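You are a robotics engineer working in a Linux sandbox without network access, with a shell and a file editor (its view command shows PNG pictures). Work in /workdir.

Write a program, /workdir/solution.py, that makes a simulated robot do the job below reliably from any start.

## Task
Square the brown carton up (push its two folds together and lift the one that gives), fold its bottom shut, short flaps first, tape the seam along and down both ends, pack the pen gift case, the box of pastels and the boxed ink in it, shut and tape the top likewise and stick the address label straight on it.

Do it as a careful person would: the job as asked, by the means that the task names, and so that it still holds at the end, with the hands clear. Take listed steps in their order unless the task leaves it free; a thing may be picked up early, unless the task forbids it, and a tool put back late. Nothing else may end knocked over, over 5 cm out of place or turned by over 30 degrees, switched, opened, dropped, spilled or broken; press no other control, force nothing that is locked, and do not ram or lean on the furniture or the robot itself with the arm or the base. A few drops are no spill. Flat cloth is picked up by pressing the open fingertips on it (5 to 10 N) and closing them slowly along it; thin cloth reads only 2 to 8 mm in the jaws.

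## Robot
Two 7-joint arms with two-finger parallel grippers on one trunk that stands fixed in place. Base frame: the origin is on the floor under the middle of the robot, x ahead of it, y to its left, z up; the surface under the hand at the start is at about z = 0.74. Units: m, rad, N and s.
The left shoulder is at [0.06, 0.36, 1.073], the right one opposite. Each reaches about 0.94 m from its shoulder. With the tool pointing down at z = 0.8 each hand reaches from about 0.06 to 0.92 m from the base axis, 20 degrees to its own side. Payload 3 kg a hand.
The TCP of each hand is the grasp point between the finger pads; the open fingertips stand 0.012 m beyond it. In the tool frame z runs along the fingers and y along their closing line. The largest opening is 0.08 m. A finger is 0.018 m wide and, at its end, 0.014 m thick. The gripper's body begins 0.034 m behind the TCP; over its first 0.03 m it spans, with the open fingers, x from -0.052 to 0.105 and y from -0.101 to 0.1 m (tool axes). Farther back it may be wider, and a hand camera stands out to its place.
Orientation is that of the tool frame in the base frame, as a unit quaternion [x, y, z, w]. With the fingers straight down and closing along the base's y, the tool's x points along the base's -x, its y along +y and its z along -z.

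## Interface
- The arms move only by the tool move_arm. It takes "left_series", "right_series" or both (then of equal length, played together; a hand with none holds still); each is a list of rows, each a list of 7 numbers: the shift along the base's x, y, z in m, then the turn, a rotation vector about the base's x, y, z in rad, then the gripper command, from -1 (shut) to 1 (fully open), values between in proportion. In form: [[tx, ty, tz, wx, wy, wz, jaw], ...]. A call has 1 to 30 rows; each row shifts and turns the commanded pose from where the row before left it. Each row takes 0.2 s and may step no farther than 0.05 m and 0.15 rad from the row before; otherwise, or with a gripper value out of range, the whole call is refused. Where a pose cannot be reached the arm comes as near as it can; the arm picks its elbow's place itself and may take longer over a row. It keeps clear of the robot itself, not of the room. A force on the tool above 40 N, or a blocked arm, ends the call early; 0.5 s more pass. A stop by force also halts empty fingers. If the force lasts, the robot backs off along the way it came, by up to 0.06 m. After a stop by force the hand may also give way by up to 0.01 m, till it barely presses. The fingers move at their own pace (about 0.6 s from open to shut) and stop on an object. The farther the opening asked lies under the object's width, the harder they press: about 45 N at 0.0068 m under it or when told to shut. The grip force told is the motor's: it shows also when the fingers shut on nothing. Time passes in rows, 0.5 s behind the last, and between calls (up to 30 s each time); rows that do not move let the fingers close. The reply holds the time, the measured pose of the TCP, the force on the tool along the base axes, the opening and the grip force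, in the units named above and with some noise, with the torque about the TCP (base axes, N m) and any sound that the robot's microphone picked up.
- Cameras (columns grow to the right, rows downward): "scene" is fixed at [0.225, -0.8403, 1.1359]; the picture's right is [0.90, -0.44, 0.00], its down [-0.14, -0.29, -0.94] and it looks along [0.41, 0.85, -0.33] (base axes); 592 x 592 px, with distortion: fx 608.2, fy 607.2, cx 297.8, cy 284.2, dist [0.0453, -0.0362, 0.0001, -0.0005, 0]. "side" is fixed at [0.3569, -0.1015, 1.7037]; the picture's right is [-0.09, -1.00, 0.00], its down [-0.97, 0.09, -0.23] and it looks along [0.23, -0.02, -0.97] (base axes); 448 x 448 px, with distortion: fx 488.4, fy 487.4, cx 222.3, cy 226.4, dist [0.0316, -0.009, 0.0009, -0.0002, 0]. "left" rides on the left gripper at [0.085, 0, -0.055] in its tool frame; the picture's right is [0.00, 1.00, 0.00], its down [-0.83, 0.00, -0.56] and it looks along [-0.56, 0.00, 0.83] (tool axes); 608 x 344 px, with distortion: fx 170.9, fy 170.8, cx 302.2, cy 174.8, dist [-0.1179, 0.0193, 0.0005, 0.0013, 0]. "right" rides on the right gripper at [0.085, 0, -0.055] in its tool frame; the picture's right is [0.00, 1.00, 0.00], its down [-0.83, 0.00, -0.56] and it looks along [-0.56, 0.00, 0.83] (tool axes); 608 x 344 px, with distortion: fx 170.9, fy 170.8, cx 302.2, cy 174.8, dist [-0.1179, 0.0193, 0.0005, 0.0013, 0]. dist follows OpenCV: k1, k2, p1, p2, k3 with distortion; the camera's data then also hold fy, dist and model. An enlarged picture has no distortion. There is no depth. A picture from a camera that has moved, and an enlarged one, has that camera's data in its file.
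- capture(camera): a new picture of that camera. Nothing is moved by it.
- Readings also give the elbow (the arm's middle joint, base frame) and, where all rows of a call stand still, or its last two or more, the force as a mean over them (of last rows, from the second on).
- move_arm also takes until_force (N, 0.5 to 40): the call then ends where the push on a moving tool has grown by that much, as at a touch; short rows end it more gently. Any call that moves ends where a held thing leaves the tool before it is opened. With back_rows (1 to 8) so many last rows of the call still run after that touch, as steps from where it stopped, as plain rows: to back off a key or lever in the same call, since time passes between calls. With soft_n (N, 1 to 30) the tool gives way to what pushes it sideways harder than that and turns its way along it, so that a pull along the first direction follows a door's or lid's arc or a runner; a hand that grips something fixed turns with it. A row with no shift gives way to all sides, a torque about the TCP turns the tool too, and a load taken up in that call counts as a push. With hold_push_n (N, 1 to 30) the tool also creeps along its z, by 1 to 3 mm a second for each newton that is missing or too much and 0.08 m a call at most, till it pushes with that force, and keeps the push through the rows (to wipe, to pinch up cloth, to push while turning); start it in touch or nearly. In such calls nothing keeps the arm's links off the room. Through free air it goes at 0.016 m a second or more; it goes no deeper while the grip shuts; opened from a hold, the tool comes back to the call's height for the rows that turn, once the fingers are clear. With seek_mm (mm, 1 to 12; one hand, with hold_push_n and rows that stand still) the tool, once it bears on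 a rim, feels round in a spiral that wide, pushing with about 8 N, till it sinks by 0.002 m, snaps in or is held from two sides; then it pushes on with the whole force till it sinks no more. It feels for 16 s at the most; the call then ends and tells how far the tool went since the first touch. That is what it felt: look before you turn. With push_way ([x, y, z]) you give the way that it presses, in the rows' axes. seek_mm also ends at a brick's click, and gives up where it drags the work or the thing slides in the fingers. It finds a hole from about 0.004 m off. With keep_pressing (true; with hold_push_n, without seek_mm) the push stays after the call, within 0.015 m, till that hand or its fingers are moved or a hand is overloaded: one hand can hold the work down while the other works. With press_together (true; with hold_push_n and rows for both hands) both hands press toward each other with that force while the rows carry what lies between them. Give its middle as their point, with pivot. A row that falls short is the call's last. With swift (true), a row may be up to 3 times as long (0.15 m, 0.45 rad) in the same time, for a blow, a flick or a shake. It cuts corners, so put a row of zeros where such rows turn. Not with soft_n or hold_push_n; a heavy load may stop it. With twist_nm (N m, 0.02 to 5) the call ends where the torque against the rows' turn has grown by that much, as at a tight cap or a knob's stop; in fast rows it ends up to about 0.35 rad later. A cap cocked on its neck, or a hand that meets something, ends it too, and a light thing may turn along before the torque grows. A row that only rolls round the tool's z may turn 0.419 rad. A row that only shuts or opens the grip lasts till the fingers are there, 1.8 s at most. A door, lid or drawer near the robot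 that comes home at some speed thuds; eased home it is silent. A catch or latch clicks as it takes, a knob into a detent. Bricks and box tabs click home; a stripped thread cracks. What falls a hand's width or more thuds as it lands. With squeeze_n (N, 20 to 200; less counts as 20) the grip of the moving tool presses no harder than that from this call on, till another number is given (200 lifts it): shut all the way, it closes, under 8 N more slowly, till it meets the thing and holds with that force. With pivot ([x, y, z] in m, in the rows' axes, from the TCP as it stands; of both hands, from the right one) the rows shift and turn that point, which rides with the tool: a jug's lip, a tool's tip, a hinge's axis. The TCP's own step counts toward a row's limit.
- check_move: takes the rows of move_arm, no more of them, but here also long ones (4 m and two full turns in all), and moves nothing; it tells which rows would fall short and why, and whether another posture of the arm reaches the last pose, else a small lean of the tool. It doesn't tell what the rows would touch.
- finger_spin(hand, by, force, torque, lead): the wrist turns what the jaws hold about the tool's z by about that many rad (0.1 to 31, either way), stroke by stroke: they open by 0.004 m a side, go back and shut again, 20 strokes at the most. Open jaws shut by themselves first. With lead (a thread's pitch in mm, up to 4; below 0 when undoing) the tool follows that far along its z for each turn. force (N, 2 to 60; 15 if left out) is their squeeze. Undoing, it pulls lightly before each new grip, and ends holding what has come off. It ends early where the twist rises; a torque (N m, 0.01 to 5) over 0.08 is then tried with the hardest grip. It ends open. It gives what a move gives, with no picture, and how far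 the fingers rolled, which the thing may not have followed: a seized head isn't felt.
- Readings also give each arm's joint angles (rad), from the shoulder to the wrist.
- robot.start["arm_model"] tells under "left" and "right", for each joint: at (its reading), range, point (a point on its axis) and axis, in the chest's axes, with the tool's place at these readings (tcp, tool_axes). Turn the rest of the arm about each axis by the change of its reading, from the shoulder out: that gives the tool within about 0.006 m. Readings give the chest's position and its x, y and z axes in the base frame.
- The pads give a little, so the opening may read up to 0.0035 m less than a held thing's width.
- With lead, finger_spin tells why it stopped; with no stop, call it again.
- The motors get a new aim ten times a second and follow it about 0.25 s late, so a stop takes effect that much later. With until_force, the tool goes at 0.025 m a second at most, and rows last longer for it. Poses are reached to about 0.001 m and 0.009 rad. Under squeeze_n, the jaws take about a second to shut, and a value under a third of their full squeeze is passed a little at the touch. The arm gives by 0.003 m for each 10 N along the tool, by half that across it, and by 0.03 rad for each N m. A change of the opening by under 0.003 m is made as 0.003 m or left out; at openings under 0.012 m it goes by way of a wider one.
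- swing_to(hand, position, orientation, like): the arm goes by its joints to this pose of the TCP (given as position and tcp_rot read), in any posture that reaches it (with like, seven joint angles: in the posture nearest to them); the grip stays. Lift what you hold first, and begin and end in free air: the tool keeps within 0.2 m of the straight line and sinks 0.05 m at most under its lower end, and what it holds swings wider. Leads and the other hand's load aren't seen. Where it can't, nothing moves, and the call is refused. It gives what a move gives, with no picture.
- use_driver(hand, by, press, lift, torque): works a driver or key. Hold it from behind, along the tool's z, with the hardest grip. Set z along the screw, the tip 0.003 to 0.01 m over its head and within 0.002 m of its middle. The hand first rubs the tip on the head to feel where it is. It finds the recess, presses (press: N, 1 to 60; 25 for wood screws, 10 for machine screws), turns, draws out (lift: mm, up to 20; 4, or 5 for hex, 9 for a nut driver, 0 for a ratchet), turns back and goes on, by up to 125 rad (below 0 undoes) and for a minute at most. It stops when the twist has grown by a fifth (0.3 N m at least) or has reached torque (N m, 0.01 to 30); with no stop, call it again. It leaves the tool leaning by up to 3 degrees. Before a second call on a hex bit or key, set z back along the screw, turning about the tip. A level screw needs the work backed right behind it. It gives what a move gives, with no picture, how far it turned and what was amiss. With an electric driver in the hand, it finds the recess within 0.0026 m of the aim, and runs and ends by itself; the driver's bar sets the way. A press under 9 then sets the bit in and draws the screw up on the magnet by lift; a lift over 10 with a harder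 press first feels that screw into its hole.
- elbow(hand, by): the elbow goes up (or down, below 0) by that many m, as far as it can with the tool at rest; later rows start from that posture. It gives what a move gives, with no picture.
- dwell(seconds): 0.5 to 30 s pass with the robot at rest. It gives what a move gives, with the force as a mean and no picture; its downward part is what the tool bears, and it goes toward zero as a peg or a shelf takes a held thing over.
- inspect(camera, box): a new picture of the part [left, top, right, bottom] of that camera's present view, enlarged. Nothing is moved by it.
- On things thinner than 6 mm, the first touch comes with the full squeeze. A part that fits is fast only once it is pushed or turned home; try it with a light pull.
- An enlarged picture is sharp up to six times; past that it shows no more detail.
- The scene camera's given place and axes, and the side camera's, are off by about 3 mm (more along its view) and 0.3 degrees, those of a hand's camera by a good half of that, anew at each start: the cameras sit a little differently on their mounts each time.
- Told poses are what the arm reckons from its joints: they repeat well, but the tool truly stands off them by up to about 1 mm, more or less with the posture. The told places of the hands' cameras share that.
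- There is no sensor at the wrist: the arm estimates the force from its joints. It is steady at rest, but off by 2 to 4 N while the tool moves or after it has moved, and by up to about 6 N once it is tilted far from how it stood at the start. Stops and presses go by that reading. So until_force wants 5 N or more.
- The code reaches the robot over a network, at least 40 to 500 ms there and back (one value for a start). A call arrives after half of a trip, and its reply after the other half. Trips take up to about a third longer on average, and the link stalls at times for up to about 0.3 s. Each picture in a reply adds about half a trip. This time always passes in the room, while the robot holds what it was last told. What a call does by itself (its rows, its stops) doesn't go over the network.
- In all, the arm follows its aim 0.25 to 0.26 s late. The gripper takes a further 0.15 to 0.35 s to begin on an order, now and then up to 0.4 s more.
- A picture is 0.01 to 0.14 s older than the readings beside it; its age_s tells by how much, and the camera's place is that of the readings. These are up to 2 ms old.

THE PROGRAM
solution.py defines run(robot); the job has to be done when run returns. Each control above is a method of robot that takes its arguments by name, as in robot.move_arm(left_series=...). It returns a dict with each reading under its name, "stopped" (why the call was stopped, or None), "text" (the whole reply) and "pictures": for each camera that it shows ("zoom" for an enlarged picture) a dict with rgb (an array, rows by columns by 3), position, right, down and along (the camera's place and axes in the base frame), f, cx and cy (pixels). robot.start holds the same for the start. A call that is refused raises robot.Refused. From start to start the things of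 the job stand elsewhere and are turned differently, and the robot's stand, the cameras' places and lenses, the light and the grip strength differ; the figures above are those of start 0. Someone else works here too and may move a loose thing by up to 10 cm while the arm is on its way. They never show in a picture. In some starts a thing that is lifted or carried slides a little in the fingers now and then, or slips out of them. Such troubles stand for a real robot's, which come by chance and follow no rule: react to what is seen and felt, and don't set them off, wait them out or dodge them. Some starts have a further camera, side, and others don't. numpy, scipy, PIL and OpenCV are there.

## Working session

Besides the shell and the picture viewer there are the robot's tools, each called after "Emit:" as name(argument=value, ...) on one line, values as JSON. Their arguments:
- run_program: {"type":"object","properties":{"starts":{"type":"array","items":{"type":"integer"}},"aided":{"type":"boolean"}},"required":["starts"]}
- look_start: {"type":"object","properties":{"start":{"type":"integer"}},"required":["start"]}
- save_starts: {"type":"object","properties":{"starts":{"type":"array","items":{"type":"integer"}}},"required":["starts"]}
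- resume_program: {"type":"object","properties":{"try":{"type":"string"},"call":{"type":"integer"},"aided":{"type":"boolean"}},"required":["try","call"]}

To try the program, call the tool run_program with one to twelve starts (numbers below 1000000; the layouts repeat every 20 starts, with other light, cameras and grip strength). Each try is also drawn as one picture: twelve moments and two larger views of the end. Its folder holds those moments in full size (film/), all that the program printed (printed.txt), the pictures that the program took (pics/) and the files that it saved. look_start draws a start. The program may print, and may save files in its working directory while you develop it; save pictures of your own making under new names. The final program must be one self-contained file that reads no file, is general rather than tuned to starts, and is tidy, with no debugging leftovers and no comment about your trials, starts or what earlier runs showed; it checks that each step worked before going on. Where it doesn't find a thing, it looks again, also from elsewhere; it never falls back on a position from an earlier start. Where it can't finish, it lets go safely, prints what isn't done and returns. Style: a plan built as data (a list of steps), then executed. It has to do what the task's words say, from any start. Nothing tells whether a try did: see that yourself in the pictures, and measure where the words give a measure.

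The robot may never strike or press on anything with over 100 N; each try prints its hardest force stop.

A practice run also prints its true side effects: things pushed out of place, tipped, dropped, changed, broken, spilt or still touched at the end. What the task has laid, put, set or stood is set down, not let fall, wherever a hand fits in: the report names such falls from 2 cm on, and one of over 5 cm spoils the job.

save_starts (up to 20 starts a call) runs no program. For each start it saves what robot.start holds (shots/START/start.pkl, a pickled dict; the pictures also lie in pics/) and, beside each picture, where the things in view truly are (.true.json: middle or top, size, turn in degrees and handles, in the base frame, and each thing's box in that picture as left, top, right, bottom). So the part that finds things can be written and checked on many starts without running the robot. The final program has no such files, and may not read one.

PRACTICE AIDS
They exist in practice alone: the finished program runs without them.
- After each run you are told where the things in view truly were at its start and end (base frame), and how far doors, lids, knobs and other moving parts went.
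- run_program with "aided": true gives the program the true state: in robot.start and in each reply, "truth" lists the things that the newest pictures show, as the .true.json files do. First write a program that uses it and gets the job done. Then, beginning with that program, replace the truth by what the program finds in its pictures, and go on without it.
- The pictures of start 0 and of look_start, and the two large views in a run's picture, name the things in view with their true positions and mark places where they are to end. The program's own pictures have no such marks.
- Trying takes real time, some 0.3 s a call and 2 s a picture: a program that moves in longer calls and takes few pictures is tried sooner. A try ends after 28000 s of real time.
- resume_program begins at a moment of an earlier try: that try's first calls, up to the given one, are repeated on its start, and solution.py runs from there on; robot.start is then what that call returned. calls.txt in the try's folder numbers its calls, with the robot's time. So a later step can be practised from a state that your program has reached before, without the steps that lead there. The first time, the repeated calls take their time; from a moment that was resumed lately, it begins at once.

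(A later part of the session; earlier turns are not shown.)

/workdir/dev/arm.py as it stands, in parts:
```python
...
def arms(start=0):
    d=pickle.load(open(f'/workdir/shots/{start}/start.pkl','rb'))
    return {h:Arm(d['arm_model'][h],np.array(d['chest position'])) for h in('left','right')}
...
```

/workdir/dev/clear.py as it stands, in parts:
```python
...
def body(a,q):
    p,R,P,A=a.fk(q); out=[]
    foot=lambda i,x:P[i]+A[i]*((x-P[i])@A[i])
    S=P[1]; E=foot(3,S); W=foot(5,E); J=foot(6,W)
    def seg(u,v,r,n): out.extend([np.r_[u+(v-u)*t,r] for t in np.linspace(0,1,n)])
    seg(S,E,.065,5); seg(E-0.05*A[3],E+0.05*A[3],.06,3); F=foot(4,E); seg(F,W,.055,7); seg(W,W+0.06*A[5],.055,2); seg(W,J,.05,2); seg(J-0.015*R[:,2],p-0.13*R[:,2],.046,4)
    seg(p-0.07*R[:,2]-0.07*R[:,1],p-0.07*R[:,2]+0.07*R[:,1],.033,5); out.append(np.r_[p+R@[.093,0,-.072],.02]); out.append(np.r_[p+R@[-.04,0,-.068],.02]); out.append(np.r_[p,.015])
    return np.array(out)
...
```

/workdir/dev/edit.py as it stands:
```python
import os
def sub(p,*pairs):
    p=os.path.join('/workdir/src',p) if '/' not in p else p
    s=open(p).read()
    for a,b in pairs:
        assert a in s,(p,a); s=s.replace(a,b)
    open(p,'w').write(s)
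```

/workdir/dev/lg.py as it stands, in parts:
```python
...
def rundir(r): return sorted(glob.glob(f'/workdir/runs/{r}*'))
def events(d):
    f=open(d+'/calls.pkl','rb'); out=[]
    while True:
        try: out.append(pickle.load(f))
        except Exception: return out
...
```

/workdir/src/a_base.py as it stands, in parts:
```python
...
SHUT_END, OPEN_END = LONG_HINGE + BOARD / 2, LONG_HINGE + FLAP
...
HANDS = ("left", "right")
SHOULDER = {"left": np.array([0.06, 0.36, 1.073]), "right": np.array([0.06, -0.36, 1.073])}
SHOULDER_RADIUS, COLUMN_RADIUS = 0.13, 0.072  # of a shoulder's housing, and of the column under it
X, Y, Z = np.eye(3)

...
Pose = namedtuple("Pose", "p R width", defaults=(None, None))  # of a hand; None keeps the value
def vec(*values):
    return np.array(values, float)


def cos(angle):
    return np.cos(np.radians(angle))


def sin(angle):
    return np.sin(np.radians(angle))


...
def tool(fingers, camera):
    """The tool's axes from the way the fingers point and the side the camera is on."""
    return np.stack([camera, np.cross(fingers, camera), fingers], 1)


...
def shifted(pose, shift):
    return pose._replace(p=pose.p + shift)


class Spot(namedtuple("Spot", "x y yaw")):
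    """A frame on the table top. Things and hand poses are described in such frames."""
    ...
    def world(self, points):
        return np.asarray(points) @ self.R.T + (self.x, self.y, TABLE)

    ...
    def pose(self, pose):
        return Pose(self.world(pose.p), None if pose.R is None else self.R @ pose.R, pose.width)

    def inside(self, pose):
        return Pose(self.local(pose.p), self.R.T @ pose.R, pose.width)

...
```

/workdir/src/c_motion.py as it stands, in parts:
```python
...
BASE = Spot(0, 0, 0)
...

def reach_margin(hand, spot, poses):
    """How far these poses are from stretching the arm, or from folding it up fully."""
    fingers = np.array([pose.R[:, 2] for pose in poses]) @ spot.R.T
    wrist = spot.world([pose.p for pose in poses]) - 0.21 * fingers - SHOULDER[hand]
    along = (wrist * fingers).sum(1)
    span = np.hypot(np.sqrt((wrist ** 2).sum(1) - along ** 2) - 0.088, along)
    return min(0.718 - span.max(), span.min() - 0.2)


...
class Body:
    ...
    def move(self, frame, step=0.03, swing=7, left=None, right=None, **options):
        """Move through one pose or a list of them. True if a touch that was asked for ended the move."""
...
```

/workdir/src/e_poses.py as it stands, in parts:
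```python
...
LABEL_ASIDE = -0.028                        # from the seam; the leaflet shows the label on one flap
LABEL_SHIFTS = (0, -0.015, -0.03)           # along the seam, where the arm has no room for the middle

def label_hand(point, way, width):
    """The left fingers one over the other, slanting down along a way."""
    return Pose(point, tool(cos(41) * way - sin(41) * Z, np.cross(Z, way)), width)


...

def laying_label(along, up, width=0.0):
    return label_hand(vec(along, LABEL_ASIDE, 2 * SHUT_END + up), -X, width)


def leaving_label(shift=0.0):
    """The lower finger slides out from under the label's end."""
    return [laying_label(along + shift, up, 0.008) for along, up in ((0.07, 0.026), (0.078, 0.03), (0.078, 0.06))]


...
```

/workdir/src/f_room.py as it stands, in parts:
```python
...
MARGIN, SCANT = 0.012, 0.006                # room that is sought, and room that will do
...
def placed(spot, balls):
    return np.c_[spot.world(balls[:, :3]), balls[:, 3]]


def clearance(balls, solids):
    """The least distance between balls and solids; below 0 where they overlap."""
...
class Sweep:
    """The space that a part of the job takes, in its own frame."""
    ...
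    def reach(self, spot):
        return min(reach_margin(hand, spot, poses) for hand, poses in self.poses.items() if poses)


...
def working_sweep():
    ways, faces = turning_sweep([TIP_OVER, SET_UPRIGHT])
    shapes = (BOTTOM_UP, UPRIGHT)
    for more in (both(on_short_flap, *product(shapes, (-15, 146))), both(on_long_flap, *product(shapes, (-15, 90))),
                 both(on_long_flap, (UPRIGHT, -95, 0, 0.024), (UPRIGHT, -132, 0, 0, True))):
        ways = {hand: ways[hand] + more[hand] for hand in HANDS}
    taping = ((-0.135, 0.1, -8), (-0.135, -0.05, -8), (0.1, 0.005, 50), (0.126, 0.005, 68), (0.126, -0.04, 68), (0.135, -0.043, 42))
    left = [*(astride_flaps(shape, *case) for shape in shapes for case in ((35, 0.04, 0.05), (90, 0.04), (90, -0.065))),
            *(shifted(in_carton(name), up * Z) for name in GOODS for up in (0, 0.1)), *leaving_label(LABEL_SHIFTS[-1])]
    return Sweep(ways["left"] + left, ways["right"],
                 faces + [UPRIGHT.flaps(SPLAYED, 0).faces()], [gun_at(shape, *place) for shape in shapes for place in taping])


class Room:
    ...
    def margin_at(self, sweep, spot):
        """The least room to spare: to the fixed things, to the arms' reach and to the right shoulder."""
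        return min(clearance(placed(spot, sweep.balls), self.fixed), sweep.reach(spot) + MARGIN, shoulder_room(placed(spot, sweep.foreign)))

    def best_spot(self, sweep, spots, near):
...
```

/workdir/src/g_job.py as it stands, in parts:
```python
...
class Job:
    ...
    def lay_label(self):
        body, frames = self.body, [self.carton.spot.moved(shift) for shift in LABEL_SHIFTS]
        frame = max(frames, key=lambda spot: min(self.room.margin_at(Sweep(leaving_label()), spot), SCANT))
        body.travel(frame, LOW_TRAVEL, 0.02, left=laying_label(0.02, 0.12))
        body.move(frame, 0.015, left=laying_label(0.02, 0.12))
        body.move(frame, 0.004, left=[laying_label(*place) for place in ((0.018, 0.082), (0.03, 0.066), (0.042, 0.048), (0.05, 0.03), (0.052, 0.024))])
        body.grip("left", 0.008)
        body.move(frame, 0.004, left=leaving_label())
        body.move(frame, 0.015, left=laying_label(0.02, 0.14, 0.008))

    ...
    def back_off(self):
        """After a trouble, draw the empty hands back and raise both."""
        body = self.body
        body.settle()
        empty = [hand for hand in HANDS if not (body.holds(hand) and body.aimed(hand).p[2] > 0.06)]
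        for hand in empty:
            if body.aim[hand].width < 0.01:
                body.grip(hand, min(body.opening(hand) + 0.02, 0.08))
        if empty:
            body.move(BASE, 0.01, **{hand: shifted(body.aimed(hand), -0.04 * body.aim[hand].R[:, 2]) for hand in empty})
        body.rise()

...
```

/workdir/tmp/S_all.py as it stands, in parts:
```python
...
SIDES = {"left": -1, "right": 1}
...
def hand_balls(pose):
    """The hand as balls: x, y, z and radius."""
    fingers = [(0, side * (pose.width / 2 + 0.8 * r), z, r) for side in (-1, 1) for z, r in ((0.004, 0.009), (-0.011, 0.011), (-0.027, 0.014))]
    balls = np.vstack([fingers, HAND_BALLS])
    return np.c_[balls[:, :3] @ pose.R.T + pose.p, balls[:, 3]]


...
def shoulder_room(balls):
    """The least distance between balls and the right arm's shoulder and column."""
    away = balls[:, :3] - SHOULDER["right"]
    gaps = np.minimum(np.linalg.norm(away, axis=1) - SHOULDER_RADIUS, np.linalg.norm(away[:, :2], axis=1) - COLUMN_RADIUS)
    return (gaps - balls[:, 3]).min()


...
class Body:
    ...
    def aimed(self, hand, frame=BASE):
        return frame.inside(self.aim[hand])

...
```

```bash
cd /workdir; python dev/lg.py 111 | cut -c1-230 | tail -32; python - <<'EOF'
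import sys; sys.path.insert(0,'/workdir/dev')
import lg,numpy as np
for r in (109,111):
  for k,n,x in lg.events(lg.rundir(r)[0]):
    if k=='call' and n in(449,450,451) : print(r,n,{a:np.round(x['r'][a],3).tolist() for a in('left_position','left_elbow','right_elbow','left_joint angles','right_joint angles')})
EOF
cat dev/arm.py | head -60
```

```text
441 [1027] travel:551<take_label |L 568,-5,1000 F-2,1,0
442 [1030] take_label:1527<stick_label |L 578,-3,825 F-2,1,0
443 [1032] take_label:1528<stick_label |L 624,9,825 F-2,2,0
444 [1035] take_label:1529<stick_label |L 623,9,825 F-2,2,-1
445 [1036] take_label:1530<stick_label |L 624,9,835 F0,1,-1
446 [1039] take_label:1531<stick_label |L 622,8,840 F-6,4,10 o0.4/42
447 [1042] take_label:1532<stick_label |L 633,11,879 F-2,2,-2 o0.0/42
448 [1045] take_label:1533<stick_label |L 626,10,944 F-2,1,-1 o0.0/42
449 [1046] rise:533<travel |L 626,10,1000 F-1,1,0 o0.0/42
450 [1051] travel:551<lay_label |L 460,-239,1000 F-2,1,-2 o0.0/42
451 [1053] lay_label:1539<stick_label |L 460,-240,959 F0,2,-1 o0.0/41
452 [1059] lay_label:1540<stick_label |L 435,-259,868 F-1,6,8 o0.0/42
453 [1062] lay_label:1541<stick_label |L 435,-259,869 F-2,2,-1
454 [1066] lay_label:1542<stick_label |L 414,-274,886 F-2,1,0 SHORT l row 14 (row 14: the arm would meet the other arm; short by 0.004 m and
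## 454 [1066] trouble ('stick the label on', 'left hand out of reach, approached as far as the arm can: row 14 (row 14: the arm would meet the other arm; short by 0.004 m and 0.0 rad)')
456 [1069] back_off:1578 |L 414,-274,886 F-3,0,0
457 [1070] back_off:1580 |L 414,-274,886 F-3,0,0 |R 420,-561,1091 F-1,3,-1 SHORT l row 1 (row 1: the arm would meet the other arm; short by 0.01 m and 0.
## 457 [1070] trouble ('back off', 'left hand out of reach, approached as far as the arm can: row 1 (row 1: the arm would meet the other arm; short by 0.01 m and 0.0 rad)')
459 [1071] rise:533<travel |L 414,-274,886 F-3,0,0 SHORT l row 1 (row 1: the arm would meet the other arm; short by 0.004 m and 0
## 459 [1071] trouble ('stick the label on', 'left hand out of reach, approached as far as the arm can: row 1 (row 1: the arm would meet the other arm; short by 0.004 m and 0.0 rad)')
461 [1073] back_off:1580 |L 414,-274,886 F-2,0,0 |R 420,-561,1091 F0,3,-1 STOP row 1 (left hand): the arm was blocked (arm 
## 461 [1073] trouble ('back off', 'stopped in row 1 (left hand): the arm was blocked (arm near the other arm); the commanded pose is now the measured one')
463 [1075] rise:533<travel |L 414,-274,887 F-2,0,-1 SHORT l row 2 (row 2: the arm would meet the other arm; short by 0.037 m and 0
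## 463 [1075] trouble ('stick the label on', 'left hand out of reach, approached as far as the arm can: row 2 (row 2: the arm would meet the other arm; short by 0.037 m and 0.0 rad)')
465 [1076] back_off:1580 |L 414,-274,887 F-2,0,0 |R 420,-561,1091 F-1,3,-1 STOP row 1 (left hand): the arm was blocked (arm 
## 465 [1076] trouble ('back off', 'stopped in row 1 (left hand): the arm was blocked (arm near the other arm); the commanded pose is now the measured one')
467 [1078] rise:533<travel |L 414,-274,887 F-2,0,0 SHORT l row 2 (row 2: the arm would meet the other arm; short by 0.037 m and 0
## 467 [1078] trouble ('stick the label on', 'left hand out of reach, approached as far as the arm can: row 2 (row 2: the arm would meet the other arm; short by 0.037 m and 0.0 rad)')
469 [1080] back_off:1580 |L 414,-274,887 F-1,0,0 |R 420,-561,1091 F0,2,-1 STOP row 1 (left hand): the arm was blocked (arm 
## 469 [1080] trouble ('back off', 'stopped in row 1 (left hand): the arm was blocked (arm near the other arm); the commanded pose is now the measured one')
471 [1081] rise:533<travel |L 414,-274,887 F-1,0,0 SHORT l row 1 (row 1: the arm would meet the other arm; short by 0.003 m and 0
## 471 [1081] trouble ('let go', 'left hand out of reach, approached as far as the arm can: row 1 (row 1: the arm would meet the other arm; short by 0.003 m and 0.0 rad)')
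109 449 {'left_position': [0.401, -0.284, 0.869], 'left_elbow': [0.168, 0.065, 1.163], 'right_elbow': [0.104, -0.207, 1.358], 'left_joint angles': [1.171, 1.04, 0.187, 1.061, -0.949, 1.511, 0.639], 'right_joint angles': [-1.456, -0.648, 0.84, 2.454, 0.503, 1.201, -1.276]}
import numpy as np, pickle
from scipy.spatial.transform import Rotation as Rot
def rod(a,t):
    K=np.array([[0,-a[2],a[1]],[a[2],0,-a[0]],[-a[1],a[0],0]]); return np.eye(3)+np.sin(t)*K+(1-np.cos(t))*K@K
class Arm:
    def __init__(s,m,chest):
        s.q0=np.array(m['at']); s.lim=np.array(m['range']); s.pt=np.array(m['point'])+chest; s.ax=np.array(m['axis']); s.ax/=np.linalg.norm(s.ax,axis=1)[:,None]
        s.tcp=np.array(m['tcp'])+chest; s.R0=Rot.from_matrix(np.array(m['tool_axes']).T).as_matrix()
    def fk(s,q):
        R=np.eye(3); t=np.zeros(3); P=[];A=[]
        for i in range(7):
            P.append(R@s.pt[i]+t); A.append(R@s.ax[i]); Ri=rod(s.ax[i],q[i]-s.q0[i])
            t=R@(s.pt[i]-Ri@s.pt[i])+t; R=R@Ri
        return R@s.tcp+t,R@s.R0,np.array(P),np.array(A)
    def ik(s,p,R,q,n=60,rest=None):
        q=np.array(q,float); mid=s.lim.mean(1); half=(s.lim[:,1]-s.lim[:,0])/2
        for it in range(n):
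            x,Rx,P,A=s.fk(q); e=np.r_[p-x,0.3*Rot.from_matrix(R@Rx.T).as_rotvec()]
            J=np.vstack([np.cross(A,x-P).T,0.3*A.T]); Jp=J.T@np.linalg.inv(J@J.T+1e-4*np.eye(6))
            u=(q-mid)/half; g=-0.6*u**7/half
            g[2]-=0.03*q[2]
            dq=Jp@e+(np.eye(7)-Jp@J)@g*(it<n-6); dq*=min(1,0.3/np.abs(dq).max())
            q=np.clip(q+dq,s.lim[:,0],s.lim[:,1])
            if np.abs(dq).max()<2e-3 and np.linalg.norm(e)<1e-3: break
        x,Rx,P,A=s.fk(q); err=np.linalg.norm(np.r_[p-x,0.3*Rot.from_matrix(R@Rx.T).as_rotvec()])
        return q,err,np.minimum(q-s.lim[:,0],s.lim[:,1]-q).min()
    def track(s,q,poses):
        out=[]
        for p,R in poses:
            x,Rx,_,_=s.fk(q); a=Rot.from_matrix(R@Rx.T).as_rotvec(); n=int(max(np.linalg.norm(p-x)/0.06,np.linalg.norm(a)/0.25))+1
            worst=9
            for k in range(1,n+1):
                q,e,m=s.ik(x+(p-x)*k/n,Rot.from_rotvec(a*k/n).as_matrix()@Rx,q,25 if k<n else 60); worst=min(worst,m)
            out.append((q,e,worst))
        return out
def arms(start=0):
    d=pickle.load(open(f'/workdir/shots/{start}/start.pkl','rb'))
    return {h:Arm(d['arm_model'][h],np.array(d['chest position'])) for h in('left','right')}
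def balls(a,q):
    p,R,P,A=a.fk(q); out=[]
    foot=lambda i,x:P[i]+A[i]*((x-P[i])@A[i])
    S=P[1]; E=foot(3,S); W=foot(5,E); J=foot(6,W)
    def seg(u,v,r,n): out.extend([np.r_[u+(v-u)*t,r] for t in np.linspace(0,1,n)])
    seg(S,E,.065,6); seg(E,W,.06,8); seg(W,J,.055,3); seg(J+0.03*-R[:,2],p-0.12*R[:,2],.047,4)
    seg(p-0.07*R[:,2]-0.075*R[:,1],p-0.07*R[:,2]+0.075*R[:,1],.035,5); out.append(np.r_[p+R@[.093,0,-.072],.022]); out.append(np.r_[p,.02])
    return np.array(out)
def gap(b1,b2): return (np.linalg.norm(b1[:,None,:3]-b2[None,:,:3],axis=-1)-b1[:,None,3]-b2[None,:,3]).min()Traceback (most recent call last):
  File "<stdin>", line 5, in <module>
KeyError: 'left_position'
```

```bash
cd /workdir && cat > tmp/e2.py <<'EOF'
import sys; sys.path.insert(0,'/workdir/dev')
import lg,numpy as np,arm
from pv import *
A=arm.arms(15)
for r,m in ((109,449),(111,454)):
  for k,n,x in lg.events(lg.rundir(r)[0]):
    if k=='call' and n==m:
        R=x['r']
        for h in HANDS:
            q=R[h+'_joint angles']; p,Rm,P,Ax=A[h].fk(q)
            foot=lambda i,x:P[i]+Ax[i]*((x-P[i])@Ax[i])
            Sh=P[1]; E=foot(3,Sh); W=foot(5,E); J=foot(6,W)
            print(r,h,np.round(q,2),'S',Sh.round(3),'ax2',Ax[1].round(2),'E',E.round(3),'W',W.round(3),'J',J.round(3),'ax6',Ax[5].round(2))
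            if h=='left': print('  J-S',np.linalg.norm(J-SHOULDER['right']).round(3),'W-S',np.linalg.norm(W-SHOULDER['right']).round(3),'model',shoulder_room(hand_balls(Pose(p,Rm,0.008))).round(3))
EOF
python tmp/e2.py; ls runs/111_start15/pics/*.png runs/111_start15/film/
```

```text
109 left [ 1.17  1.04  0.19  1.06 -0.95  1.51  0.64] S [0.06  0.36  1.073] ax2 [0.92 0.39 0.  ] E [0.168 0.065 1.163] W [ 0.21  -0.285  1.004] J [ 0.275 -0.375  1.005] ax6 [ 0.78 -0.18  0.6 ]
  J-S 0.226 W-S 0.181 model 0.005
109 right [-1.46 -0.65  0.84  2.45  0.5   1.2  -1.28] S [ 0.06  -0.36   1.073] ax2 [0.99 0.11 0.  ] E [ 0.104 -0.207  1.358] W [ 0.336 -0.514  1.287] J [ 0.42  -0.56   1.287] ax6 [0.8 0.6 0. ]
111 left [ 1.14  0.98  0.18  1.12 -0.94  1.49  0.63] S [0.06  0.36  1.073] ax2 [0.91 0.41 0.  ] E [0.174 0.073 1.181] W [ 0.222 -0.276  1.021] J [ 0.288 -0.365  1.023] ax6 [ 0.78 -0.17  0.6 ]
  J-S 0.234 W-S 0.19 model 0.014
111 right [-1.45 -0.65  0.83  2.45  0.5   1.2  -1.28] S [ 0.06  -0.36   1.073] ax2 [0.99 0.12 0.  ] E [ 0.104 -0.208  1.359] W [ 0.335 -0.515  1.288] J [ 0.42  -0.561  1.289] ax6 [0.8  0.6  0.01]
runs/111_start15/pics/502_zoom.png
runs/111_start15/pics/504_left.png
runs/111_start15/pics/505_right.png
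runs/111_start15/pics/507_left.png
runs/111_start15/pics/523_scene.png
runs/111_start15/pics/526_scene.png
runs/111_start15/pics/528_scene.png
runs/111_start15/pics/530_scene.png
runs/111_start15/pics/532_scene.png
runs/111_start15/pics/534_scene.png
runs/111_start15/pics/536_scene.png
runs/111_start15/pics/538_scene.png
runs/111_start15/pics/540_scene.png

runs/111_start15/film/:
00_1006s.png
01_1059s.png
02_1066s.png
03_1070s.png
04_1072s.png
05_1073s.png
06_1075s.png
07_1077s.png
08_1079s.png
09_1080s.png
10_1082s.png
11_1082s.png
```

View /workdir/runs/111_start15/film.png

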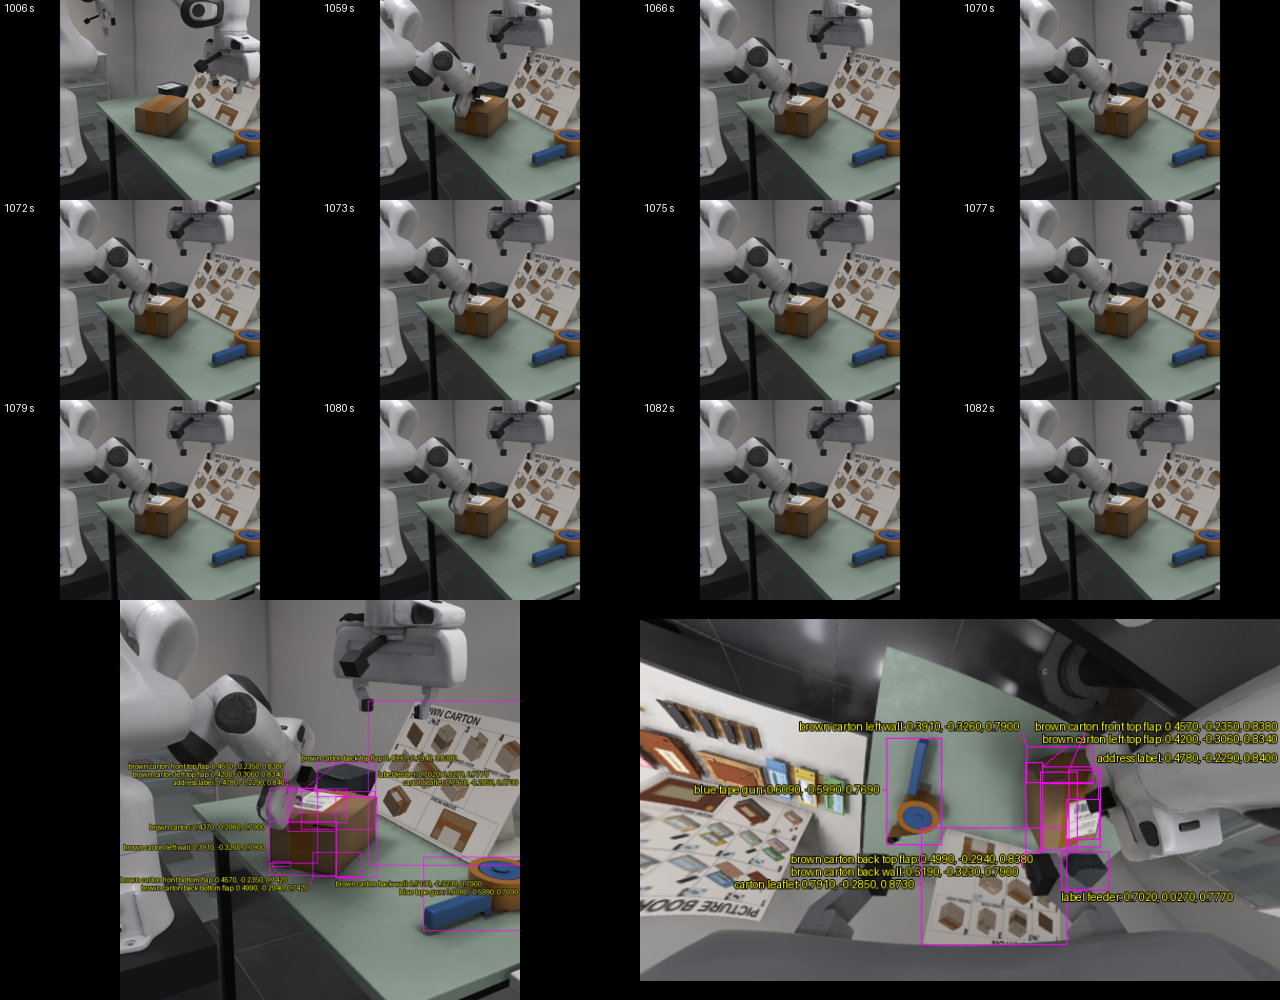

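```bash
cd /workdir && cat > tmp/e1.py <<'EOF'
import sys; sys.path.insert(0,'/workdir/dev')
from edit import sub
sub('e_poses.py',
('''def label_hand(point, way, width):''','''def label_hand(point, way, width, slant=41):'''),
('tool(cos(41) * way - sin(41) * Z, np.cross(Z, way))','tool(cos(slant) * way - sin(slant) * Z, np.cross(Z, way))'),
('''def laying_label(along, up, width=0.0):
    return label_hand(vec(along, LABEL_ASIDE, 2 * SHUT_END + up), -X, width)


def leaving_label(shift=0.0):
    """The lower finger slides out from under the label's end."""
    return [laying_label(along + shift, up, 0.008) for along, up in ((0.07, 0.026), (0.078, 0.03), (0.078, 0.06))]
''','''def laying_label(along, up, slant=41, width=0.0):
    return label_hand(vec(along, LABEL_ASIDE, 2 * SHUT_END + up), -X, width, slant)


# The label's free end comes down first. Then the lower finger slides out from under the other end.
LAYING = [laying_label(*place) for place in ((0.02, 0.12), (0.018, 0.082), (0.03, 0.066), (0.042, 0.048), (0.05, 0.032), (0.052, 0.026))]
LEAVING = [laying_label(*place, 0.008) for place in ((0.066, 0.026, 46), (0.078, 0.03, 51), (0.082, 0.05, 58))]
'''))
sub('c_motion.py',
('''def reach_margin(hand, spot, poses):
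    """How far these poses are from stretching the arm, or from folding it up fully."""
    fingers = np.array([pose.R[:, 2] for pose in poses]) @ spot.R.T
    wrist = spot.world([pose.p for pose in poses]) - 0.21 * fingers - SHOULDER[hand]
    along = (wrist * fingers).sum(1)
    span = np.hypot(np.sqrt((wrist ** 2).sum(1) - along ** 2) - 0.088, along)
    return''','''def wrists(hand, spot, poses):
    """Where the forearm ends in each of these poses."""
    fingers = np.array([pose.R[:, 2] for pose in poses]) @ spot.R.T
    behind = spot.world([pose.p for pose in poses]) - 0.21 * fingers
    aside = np.cross(fingers, np.cross(SHOULDER[hand] - behind, fingers))
    return behind + 0.088 * aside / np.linalg.norm(aside, axis=1, keepdims=True)


def reach_margin(hand, spot, poses):
    """How far these poses are from stretching the arm, or from folding it up fully."""
    span = np.linalg.norm(wrists(hand, spot, poses) - SHOULDER[hand], axis=1)
    return'''))
sub('f_room.py',
('*leaving_label(LABEL_SHIFTS[-1])]','*(shifted(pose, LABEL_SHIFTS[-1] * X) for pose in LAYING + LEAVING)]'),
('''        return min(clearance(placed(spot, sweep.balls), self.fixed), sweep.reach(spot) + MARGIN, shoulder_room(placed(spot, sweep.foreign)))
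''','''        foreign = np.vstack([placed(spot, sweep.foreign), *(np.r_[wrist, WRIST_RADIUS] for wrist in wrists("left", spot, sweep.poses["left"]))])
        return min(clearance(placed(spot, sweep.balls), self.fixed), sweep.reach(spot) + MARGIN, shoulder_room(foreign))
'''))
sub('a_base.py',('X, Y, Z = np.eye(3)','WRIST_RADIUS = 0.06\nX, Y, Z = np.eye(3)'))
sub('g_job.py',
('Sweep(leaving_label()), spot), SCANT)','Sweep(LAYING + LEAVING), spot), MARGIN)'),
('''left=laying_label(0.02, 0.12))
        body.move(frame, 0.015, left=laying_label(0.02, 0.12))
        body.move(frame, 0.004, left=[laying_label(*place) for place in ((0.018, 0.082), (0.03, 0.066), (0.042, 0.048), (0.05, 0.03), (0.052, 0.024))])
''','''left=LAYING[0])
        body.move(frame, 0.015, left=LAYING[0])
        body.move(frame, 0.004, left=LAYING)
'''),
('''left=leaving_label())
        body.move(frame, 0.015, left=laying_label(0.02, 0.14, 0.008))''','''left=LEAVING)
        body.move(frame, 0.015, left=laying_label(0.06, 0.14, 90, 0.008))'''))
EOF
python tmp/e1.py; cat > tmp/e2.py <<'EOF'
import sys; sys.path.insert(0,'/workdir/dev')
import lg,numpy as np,arm
from pv import *
for r,m in ((109,449),(111,454)):
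  for k,n,x in lg.events(lg.rundir(r)[0]):
    if k=='call' and m-4<=n<=m and 'left_position' in x['r']:
        R=x['r']; p=BASE.inside(Pose(vec(*R['left_position']),Rotation.from_quat(R['left_tcp_rot']).as_matrix(),0))
        w=wrists('left',BASE,[p])[0]; print(r,n,w.round(3),np.linalg.norm(w-SHOULDER['right']).round(3))
sp=Spot(.481,-.260,215.8)
print(np.linalg.norm(wrists('left',sp,LAYING+LEAVING)-SHOULDER['right'],axis=1).round(3))
W=working_sweep(); print(np.linalg.norm(wrists('left',sp,W.poses['left'])-SHOULDER['right'],axis=1).round(3))
EOF
python tmp/e2.py
```

```text
109 445 [ 0.274 -0.267  1.145] 0.244
109 446 [ 0.275 -0.266  1.107] 0.237
109 447 [ 0.258 -0.284  1.02 ] 0.218
109 448 [ 0.257 -0.284  1.02 ] 0.218
109 449 [ 0.237 -0.298  1.026] 0.193
111 450 [ 0.285 -0.258  1.145] 0.258
111 451 [ 0.287 -0.257  1.106] 0.251
111 452 [ 0.27  -0.274  1.024] 0.232
111 453 [ 0.27  -0.274  1.025] 0.232
111 454 [ 0.249 -0.288  1.042] 0.204
[0.238 0.24  0.23  0.222 0.218 0.218 0.216 0.217 0.231]
[0.478 0.471 0.515 0.522 0.539 0.559 0.542 0.525 0.51  0.527 0.541 0.514
 0.536 0.519 0.45  0.438 0.447 0.442 0.477 0.456 0.376 0.352 0.504 0.356
 0.349 0.5   0.458 0.457 0.372 0.371 0.413 0.413 0.266 0.268 0.258 0.25
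 0.246 0.245 0.243 0.244 0.258]
```

```bash
cd /workdir && cat > tmp/e1.py <<'EOF'
import sys; sys.path.insert(0,'/workdir/dev')
from edit import sub
sub('a_base.py',('WRIST_RADIUS = 0.06','WRIST_RADIUS = 0.077'))
sub('g_job.py',
('''        if empty:
            body.move(BASE, 0.01, **{hand: shifted(body.aimed(hand), -0.04 * body.aim[hand].R[:, 2]) for hand in empty})
''','''        try:
            body.move(BASE, 0.01, **{hand: shifted(body.aimed(hand), -0.04 * (hand in empty) * body.aim[hand].R[:, 2]) for hand in HANDS})
        except Trouble:
            body.move(BASE, 0.01, **{hand: shifted(body.aimed(hand), vec(0.03, -0.03 * side, 0.02)) for hand, side in SIDES.items()})
'''))
EOF
python tmp/e1.py; python tmp/t9.py | cut -c1-110; dev/go from=109:22 snap=2
```

```text
 0 f0.41 l0.21 L0.43 | 0.53 -0.08 -90 m31 | 0.53 -0.23 215 m31 (fix[71, 42, 51] reach19) 2.4s
 1 f0.32 l0.16 L0.43 | 0.43 -0.25 -90 m33 | 0.47 -0.26 220 m20 (fix[65, 38, 19] reach18) 2.4s
 2 f0.36 l0.31 L0.43 | 0.48 0.05 -90 m92 | 0.53 -0.09 210 m25 (fix[36, 42, 51] reach13) 2.5s
 3 f0.32 l0.21 L0.43 | 0.43 -0.09 -90 m32 | 0.48 -0.25 220 m32 (fix[50, 40, 32] reach34) 2.4s
 4 f0.32 l0.16 L0.33 | 0.47 -0.10 -90 m44 | 0.47 -0.30 210 m4 (fix[3, 80, 62] reach6) 2.5s
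 5 f0.27 l0.31 L0.42 | 0.40 -0.01 -90 m50 | 0.46 -0.25 220 m22 (fix[28, 86, 64] reach17) 2.2s
 6 f0.41 l0.21 L0.44 | 0.53 -0.03 -90 m32 | 0.53 -0.21 215 m30 (fix[111, 63, 60] reach18) 2.3s
 7 f0.27 l0.26 L0.42 | 0.39 -0.06 -90 m45 | 0.46 -0.24 220 m21 (fix[25, 54, 33] reach19) 2.4s
 8 f0.31 l0.16 L0.45 | 0.45 -0.14 -90 m39 | 0.48 -0.28 215 m26 (fix[60, 60, 38] reach19) 2.4s
 9 f0.36 l0.21 L0.43 | 0.48 -0.08 -90 m51 | 0.48 -0.25 220 m37 (fix[54, 107, 104] reach34) 2.3s
10 f0.32 l0.26 L0.39 | 0.43 -0.16 -90 m31 | 0.48 -0.24 220 m26 (fix[26, 43, 26] reach37) 2.4s
11 f0.36 l0.16 L0.46 | 0.48 -0.16 -90 m37 | 0.48 -0.28 220 m25 (fix[70, 50, 69] reach13) 2.4s
12 f0.34 l0.31 L0.34 | 0.46 0.02 -90 m53 | 0.46 -0.23 220 m14 (fix[14, 140, 119] reach22) 2.4s
13 f0.36 l0.11 L0.41 | 0.48 -0.18 -90 m54 | 0.48 -0.27 215 m25 (fix[80, 71, 79] reach24) 2.4s
14 f0.41 l0.21 L0.45 | 0.53 -0.05 -90 m73 | 0.53 -0.21 215 m28 (fix[101, 86, 91] reach16) 2.4s
15 f0.32 l0.16 L0.38 | 0.47 -0.11 -90 m69 | 0.47 -0.28 215 m18 (fix[18, 76, 85] reach16) 2.4s
16 f0.42 l0.21 L0.43 | 0.54 -0.06 -90 m45 | 0.54 -0.23 215 m22 (fix[75, 88, 72] reach10) 2.3s
17 f0.33 l0.16 L0.40 | 0.45 -0.13 -90 m27 | 0.48 -0.28 215 m26 (fix[30, 46, 25] reach19) 2.4s
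18 f0.33 l0.16 L0.39 | 0.45 -0.16 -90 m35 | 0.47 -0.28 215 m15 (fix[15, 54, 45] reach16) 2.3s
19 f0.38 l0.16 L0.41 | 0.50 -0.10 -90 m34 | 0.50 -0.26 215 m29 (fix[50, 83, 60] reach22) 2.3s
resume 109_start15 call 435 (22, 'stick the label on')
```

Emit:
resume_program(try="109_start15", call=435, aided=true)

```text
start 15: the program ran to its end; ended at 1165 s after 78 calls; force stops 0; side effects: none; picture: runs/112_start15/film.png
truly, at the start (base frame, m): brown carton middle [0.477, -0.254, 0.742], turned -92.0 degrees; pen gift case middle [0.391, 0.054, 0.753], turned -81.0 degrees; brown carton inside top [0.435, -0.253, 0.813], turned -92.0 degrees; box of pastels middle [0.493, 0.088, 0.752], turned -50.0 degrees; boxed ink middle [0.499, -0.033, 0.766], turned 167.0 degrees; address label middle [0.676, 0.021, 0.815], turned -76.0 degrees; brown carton back top flap middle [0.555, -0.398, 0.751], turned to 0.0 degrees (shut 90.0, open 0.0); brown carton right top flap middle [0.55, -0.432, 0.744], turned to -0.0 degrees (shut 90.0, open 0.0); brown carton back wall middle [0.471, -0.394, 0.751], turned to 178.0 degrees (shut 90.0, open 0.0); brown carton right wall middle [0.47, -0.429, 0.744], turned to 2.0 degrees (shut 90.0, open 0.0); blue tape gun middle [0.609, -0.6, 0.769], turned 2.0 degrees; label feeder middle [0.702, 0.027, 0.777], turned -76.0 degrees; brown carton back bottom flap middle [0.388, -0.391, 0.751], turned to 0.0 degrees (shut 90.0, open 0.0); brown carton right bottom flap middle [0.39, -0.426, 0.744], turned to -0.0 degrees (shut 90.0, open 0.0); brown carton front top flap middle [0.561, -0.258, 0.742], turned to 0.0 degrees (shut 90.0, open 0.0); carton leaflet middle [0.791, -0.285, 0.873], turned -90.0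 degrees
truly, at the end (base frame, m): brown carton middle [0.436, -0.206, 0.79], turned 35.0 degrees; address label middle [0.475, -0.233, 0.84], turned -55.0 degrees; brown carton left top flap middle [0.419, -0.306, 0.834], turned to 90.7 degrees (shut 90.0, open 0.0); brown carton back top flap middle [0.498, -0.295, 0.838], turned to 90.4 degrees (shut 90.0, open 0.0); brown carton left wall middle [0.39, -0.327, 0.79], turned to 90.2 degrees (shut 90.0, open 0.0); blue tape gun middle [0.609, -0.599, 0.769], turned 3.0 degrees; brown carton back wall middle [0.519, -0.324, 0.79], turned to 89.8 degrees (shut 90.0, open 0.0); brown carton front top flap middle [0.457, -0.235, 0.838], turned to 90.4 degrees (shut 90.0, open 0.0); brown carton left bottom flap middle [0.419, -0.306, 0.745], turned to 89.7 degrees (shut 90.0, open 0.0); brown carton right top flap middle [0.535, -0.224, 0.834], turned to 90.7 degrees (shut 90.0, open 0.0); brown carton back bottom flap middle [0.498, -0.295, 0.742], turned to 90.0 degrees (shut 90.0, open 0.0)
truly, parts that move: brown carton back top flap turns from 90 (shut) to 0 (open) degrees: 0 at the start, 0 to 90.4 on the way, 90.4 at the end; brown carton right top flap turns from 90 (shut) to 0 (open) degrees: -0 at the start, -0 to 90.9 on the way, 90.7 at the end; brown carton back wall turns from 90 (shut) to 0 (open) degrees: 178 at the start, 89.8 to 178 on the way, 89.8 at the end; brown carton right wall turns from 90 (shut) to 0 (open) degrees: 2 at the start, 2 to 90.2 on the way, 90.2 at the end; brown carton back bottom flap turns from 90 (shut) to 0 (open) degrees: 0 at the start, 0 to 90 on the way, 90 at the end; brown carton right bottom flap turns from 90 (shut) to 0 (open) degrees: -0 at the start, -0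 to -0 on the way, -0 at the end; brown carton front top flap turns from 90 (shut) to 0 (open) degrees: 0 at the start, 0 to 90.4 on the way, 90.4 at the end; brown carton left top flap turns from 90 (shut) to 0 (open) degrees: 90.9 at the start, 90.7 to 90.9 on the way, 90.7 at the end
stick the label on: the label on the carton is not to be seen
stick the label on: left hand out of reach, approached as far as the arm can: row 20 (row 20: the arm would me
stick the label on: left hand out of reach, approached as far as the arm can: row 20 (row 20: the arm would me
stick the label on: the label is not to be seen
Not done: stick the label on
```

```bash
cd /workdir && python dev/lg.py 112 446 | cut -c1-200 | head -44; ls runs/112_start15/pics/*.png | tr '\n' ' '
```

```text
== /workdir/runs/112_start15
446 [1039] take_label:1538<stick_label |L 626,9,840 F2,4,7 o0.4/42
447 [1042] take_label:1539<stick_label |L 634,12,879 F-2,2,-1 o0.1/42
448 [1045] take_label:1540<stick_label |L 626,10,944 F-1,2,-1 o0.1/42
449 [1047] rise:539<travel |L 626,10,1000 F-1,0,-2 o0.1/42
450 [1052] travel:557<lay_label |L 460,-241,1000 F0,2,-1 o0.1/42
451 [1053] lay_label:1546<stick_label |L 460,-241,959 F0,1,0 o0.1/42
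452 [1060] lay_label:1547<stick_label |L 435,-260,868 F0,4,4 o0.1/42
453 [1062] lay_label:1548<stick_label |L 434,-260,867 F0,2,-1
454 [1066] lay_label:1549<stick_label |L 411,-278,889 F-3,1,-1
455 [1068] lay_label:1550<stick_label |L 428,-265,979 F-1,0,-1
456 [1070] rise:539<travel |L 428,-266,1110 F0,2,-1 |R 420,-560,1110 F1,1,0
457 [1074] travel:557<stick_label |L 480,-101,1110 F1,2,0 |R 480,-421,1110 F-1,1,-1
460 [1078] travel:557<stick_label |L 421,-100,1080 F0,1,-3 |R 420,-420,1080 F1,1,-2
463 [1080] rise:539<travel |L 422,-101,1141 F0,0,-1 |R 420,-421,1140 F1,1,-2
464 [1082] travel:557<stick_label |L 350,-61,1141 F0,2,-2 |R 351,-461,1140 F1,0,-2
## 466 [1082] trouble ('stick the label on', 'the label on the carton is not to be seen')
468 [1085] back_off:1587 |L 350,-61,1180 F1,2,-2 |R 351,-461,1180 F1,2,-1
469 [1089] travel:557<observe |L 480,-101,1111 F1,0,-1 |R 481,-420,1111 F-1,2,-2
   471 observe True (.477,-.263,216.1) (88.7,(90.8,89.9))
472 [1095] travel:557<take_label |L 574,21,998 F-2,1,0 |R 419,-561,1079 F0,0,0
474 [1098] travel:557<take_label |L 603,110,1000 F-2,1,-1 |R 420,-560,1080 F0,0,0
476 [1100] travel:557<take_label |L 673,151,1001 F1,1,-2 |R 421,-559,1081 F0,1,-2
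478 [1106] travel:557<take_label |L 441,-362,1000 F-1,2,0 SHORT l row 20 (row 20: the arm would meet the other arm; short by 0.043 m and
## 478 [1106] trouble ('stick the label on', 'left hand out of reach, approached as far as the arm can: row 20 (row 20: the arm would meet the other arm; short by 0.043 m and 0.0 rad)')
480 [1108] back_off:1587 |L 441,-362,1000 F-1,2,0 |R 421,-560,1090 F0,2,-2 SHORT l row 1 (row 1: the arm would meet the other arm; short by 0.01 m and 0.
481 [1110] back_off:1589 |L 471,-332,1020 F-2,0,0 |R 450,-590,1110 F-1,1,-2
482 [1111] rise:539<back_off |L 471,-332,1079 F-2,1,0
483 [1113] rise:539<travel |L 471,-332,1110 F-1,0,-2
484 [1117] travel:557<observe |L 476,-103,1111 F0,0,-1 |R 477,-423,1110 F-1,1,-1
   486 observe True (.477,-.263,216.0) (88.5,(91.3,90.7))
487 [1122] travel:557<take_label |L 575,21,999 F2,0,-2 |R 419,-560,1080 F0,2,-2
489 [1124] travel:557<take_label |L 602,110,999 F0,1,-1 |R 420,-560,1080 F0,1,-2
491 [1127] travel:557<take_label |L 673,152,1000 F-1,1,-1 |R 420,-560,1080 F-1,0,-2
493 [1134] travel:557<take_label |L 440,-363,1000 F-2,2,-1 SHORT l row 20 (row 20: the arm would meet the other arm; short by 0.044 m and
## 493 [1134] trouble ('stick the label on', 'left hand out of reach, approached as far as the arm can: row 20 (row 20: the arm would meet the other arm; short by 0.044 m and 0.0 rad)')
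495 [1135] back_off:1587 |L 439,-363,1001 F-1,2,-2 |R 420,-560,1091 F-1,1,-2 SHORT l row 1 (row 1: the arm would meet the other arm; short by 0.009 m and 0
496 [1137] back_off:1589 |L 469,-333,1021 F0,1,-1 |R 450,-591,1110 F0,2,-1
497 [1139] rise:539<back_off |L 469,-333,1080 F-2,1,-1
498 [1140] rise:539<travel |L 470,-333,1110 F0,0,-1
499 [1144] travel:557<observe |L 478,-103,1110 F-1,0,0 |R 477,-423,1110 F0,1,-1
   501 observe True (.477,-.264,215.8) (88.7,(92.1,90.2))
502 [1149] travel:557<take_label |L 574,21,999 F1,2,0 |R 420,-560,1080 F1,2,-1
504 [1152] travel:557<take_label |L 603,110,999 F0,1,-1 |R 420,-560,1080 F0,1,-2
runs/112_start15/pics/503_zoom.png runs/112_start15/pics/505_left.png runs/112_start15/pics/506_right.png runs/112_start15/pics/508_left.png runs/112_start15/pics/527_left.png runs/112_start15/pics/528_right.png runs/112_start15/pics/530_left.png runs/112_start15/pics/531_right.png runs/112_start15/pics/534_left.png runs/112_start15/pics/535_right.png runs/112_start15/pics/536_scene.png runs/112_start15/pics/539_left.png runs/112_start15/pics/540_right.png runs/112_start15/pics/542_left.png runs/112_start15/pics/544_left.png runs/112_start15/pics/546_left.png runs/112_start15/pics/548_scene.png runs/112_start15/pics/554_left.png runs/112_start15/pics/555_right.png runs/112_start15/pics/557_left.png runs/112_start15/pics/559_left.png runs/112_start15/pics/561_left.png runs/112_start15/pics/563_scene.png runs/112_start15/pics/569_left.png runs/112_start15/pics/570_right.png runs/112_start15/pics/572_left.png runs/112_start15/pics/574_left.png runs/112_start15/pics/576_left.png runs/112_start15/pics/579_left.png runs/112_start15/pics/580_scene.png 
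```

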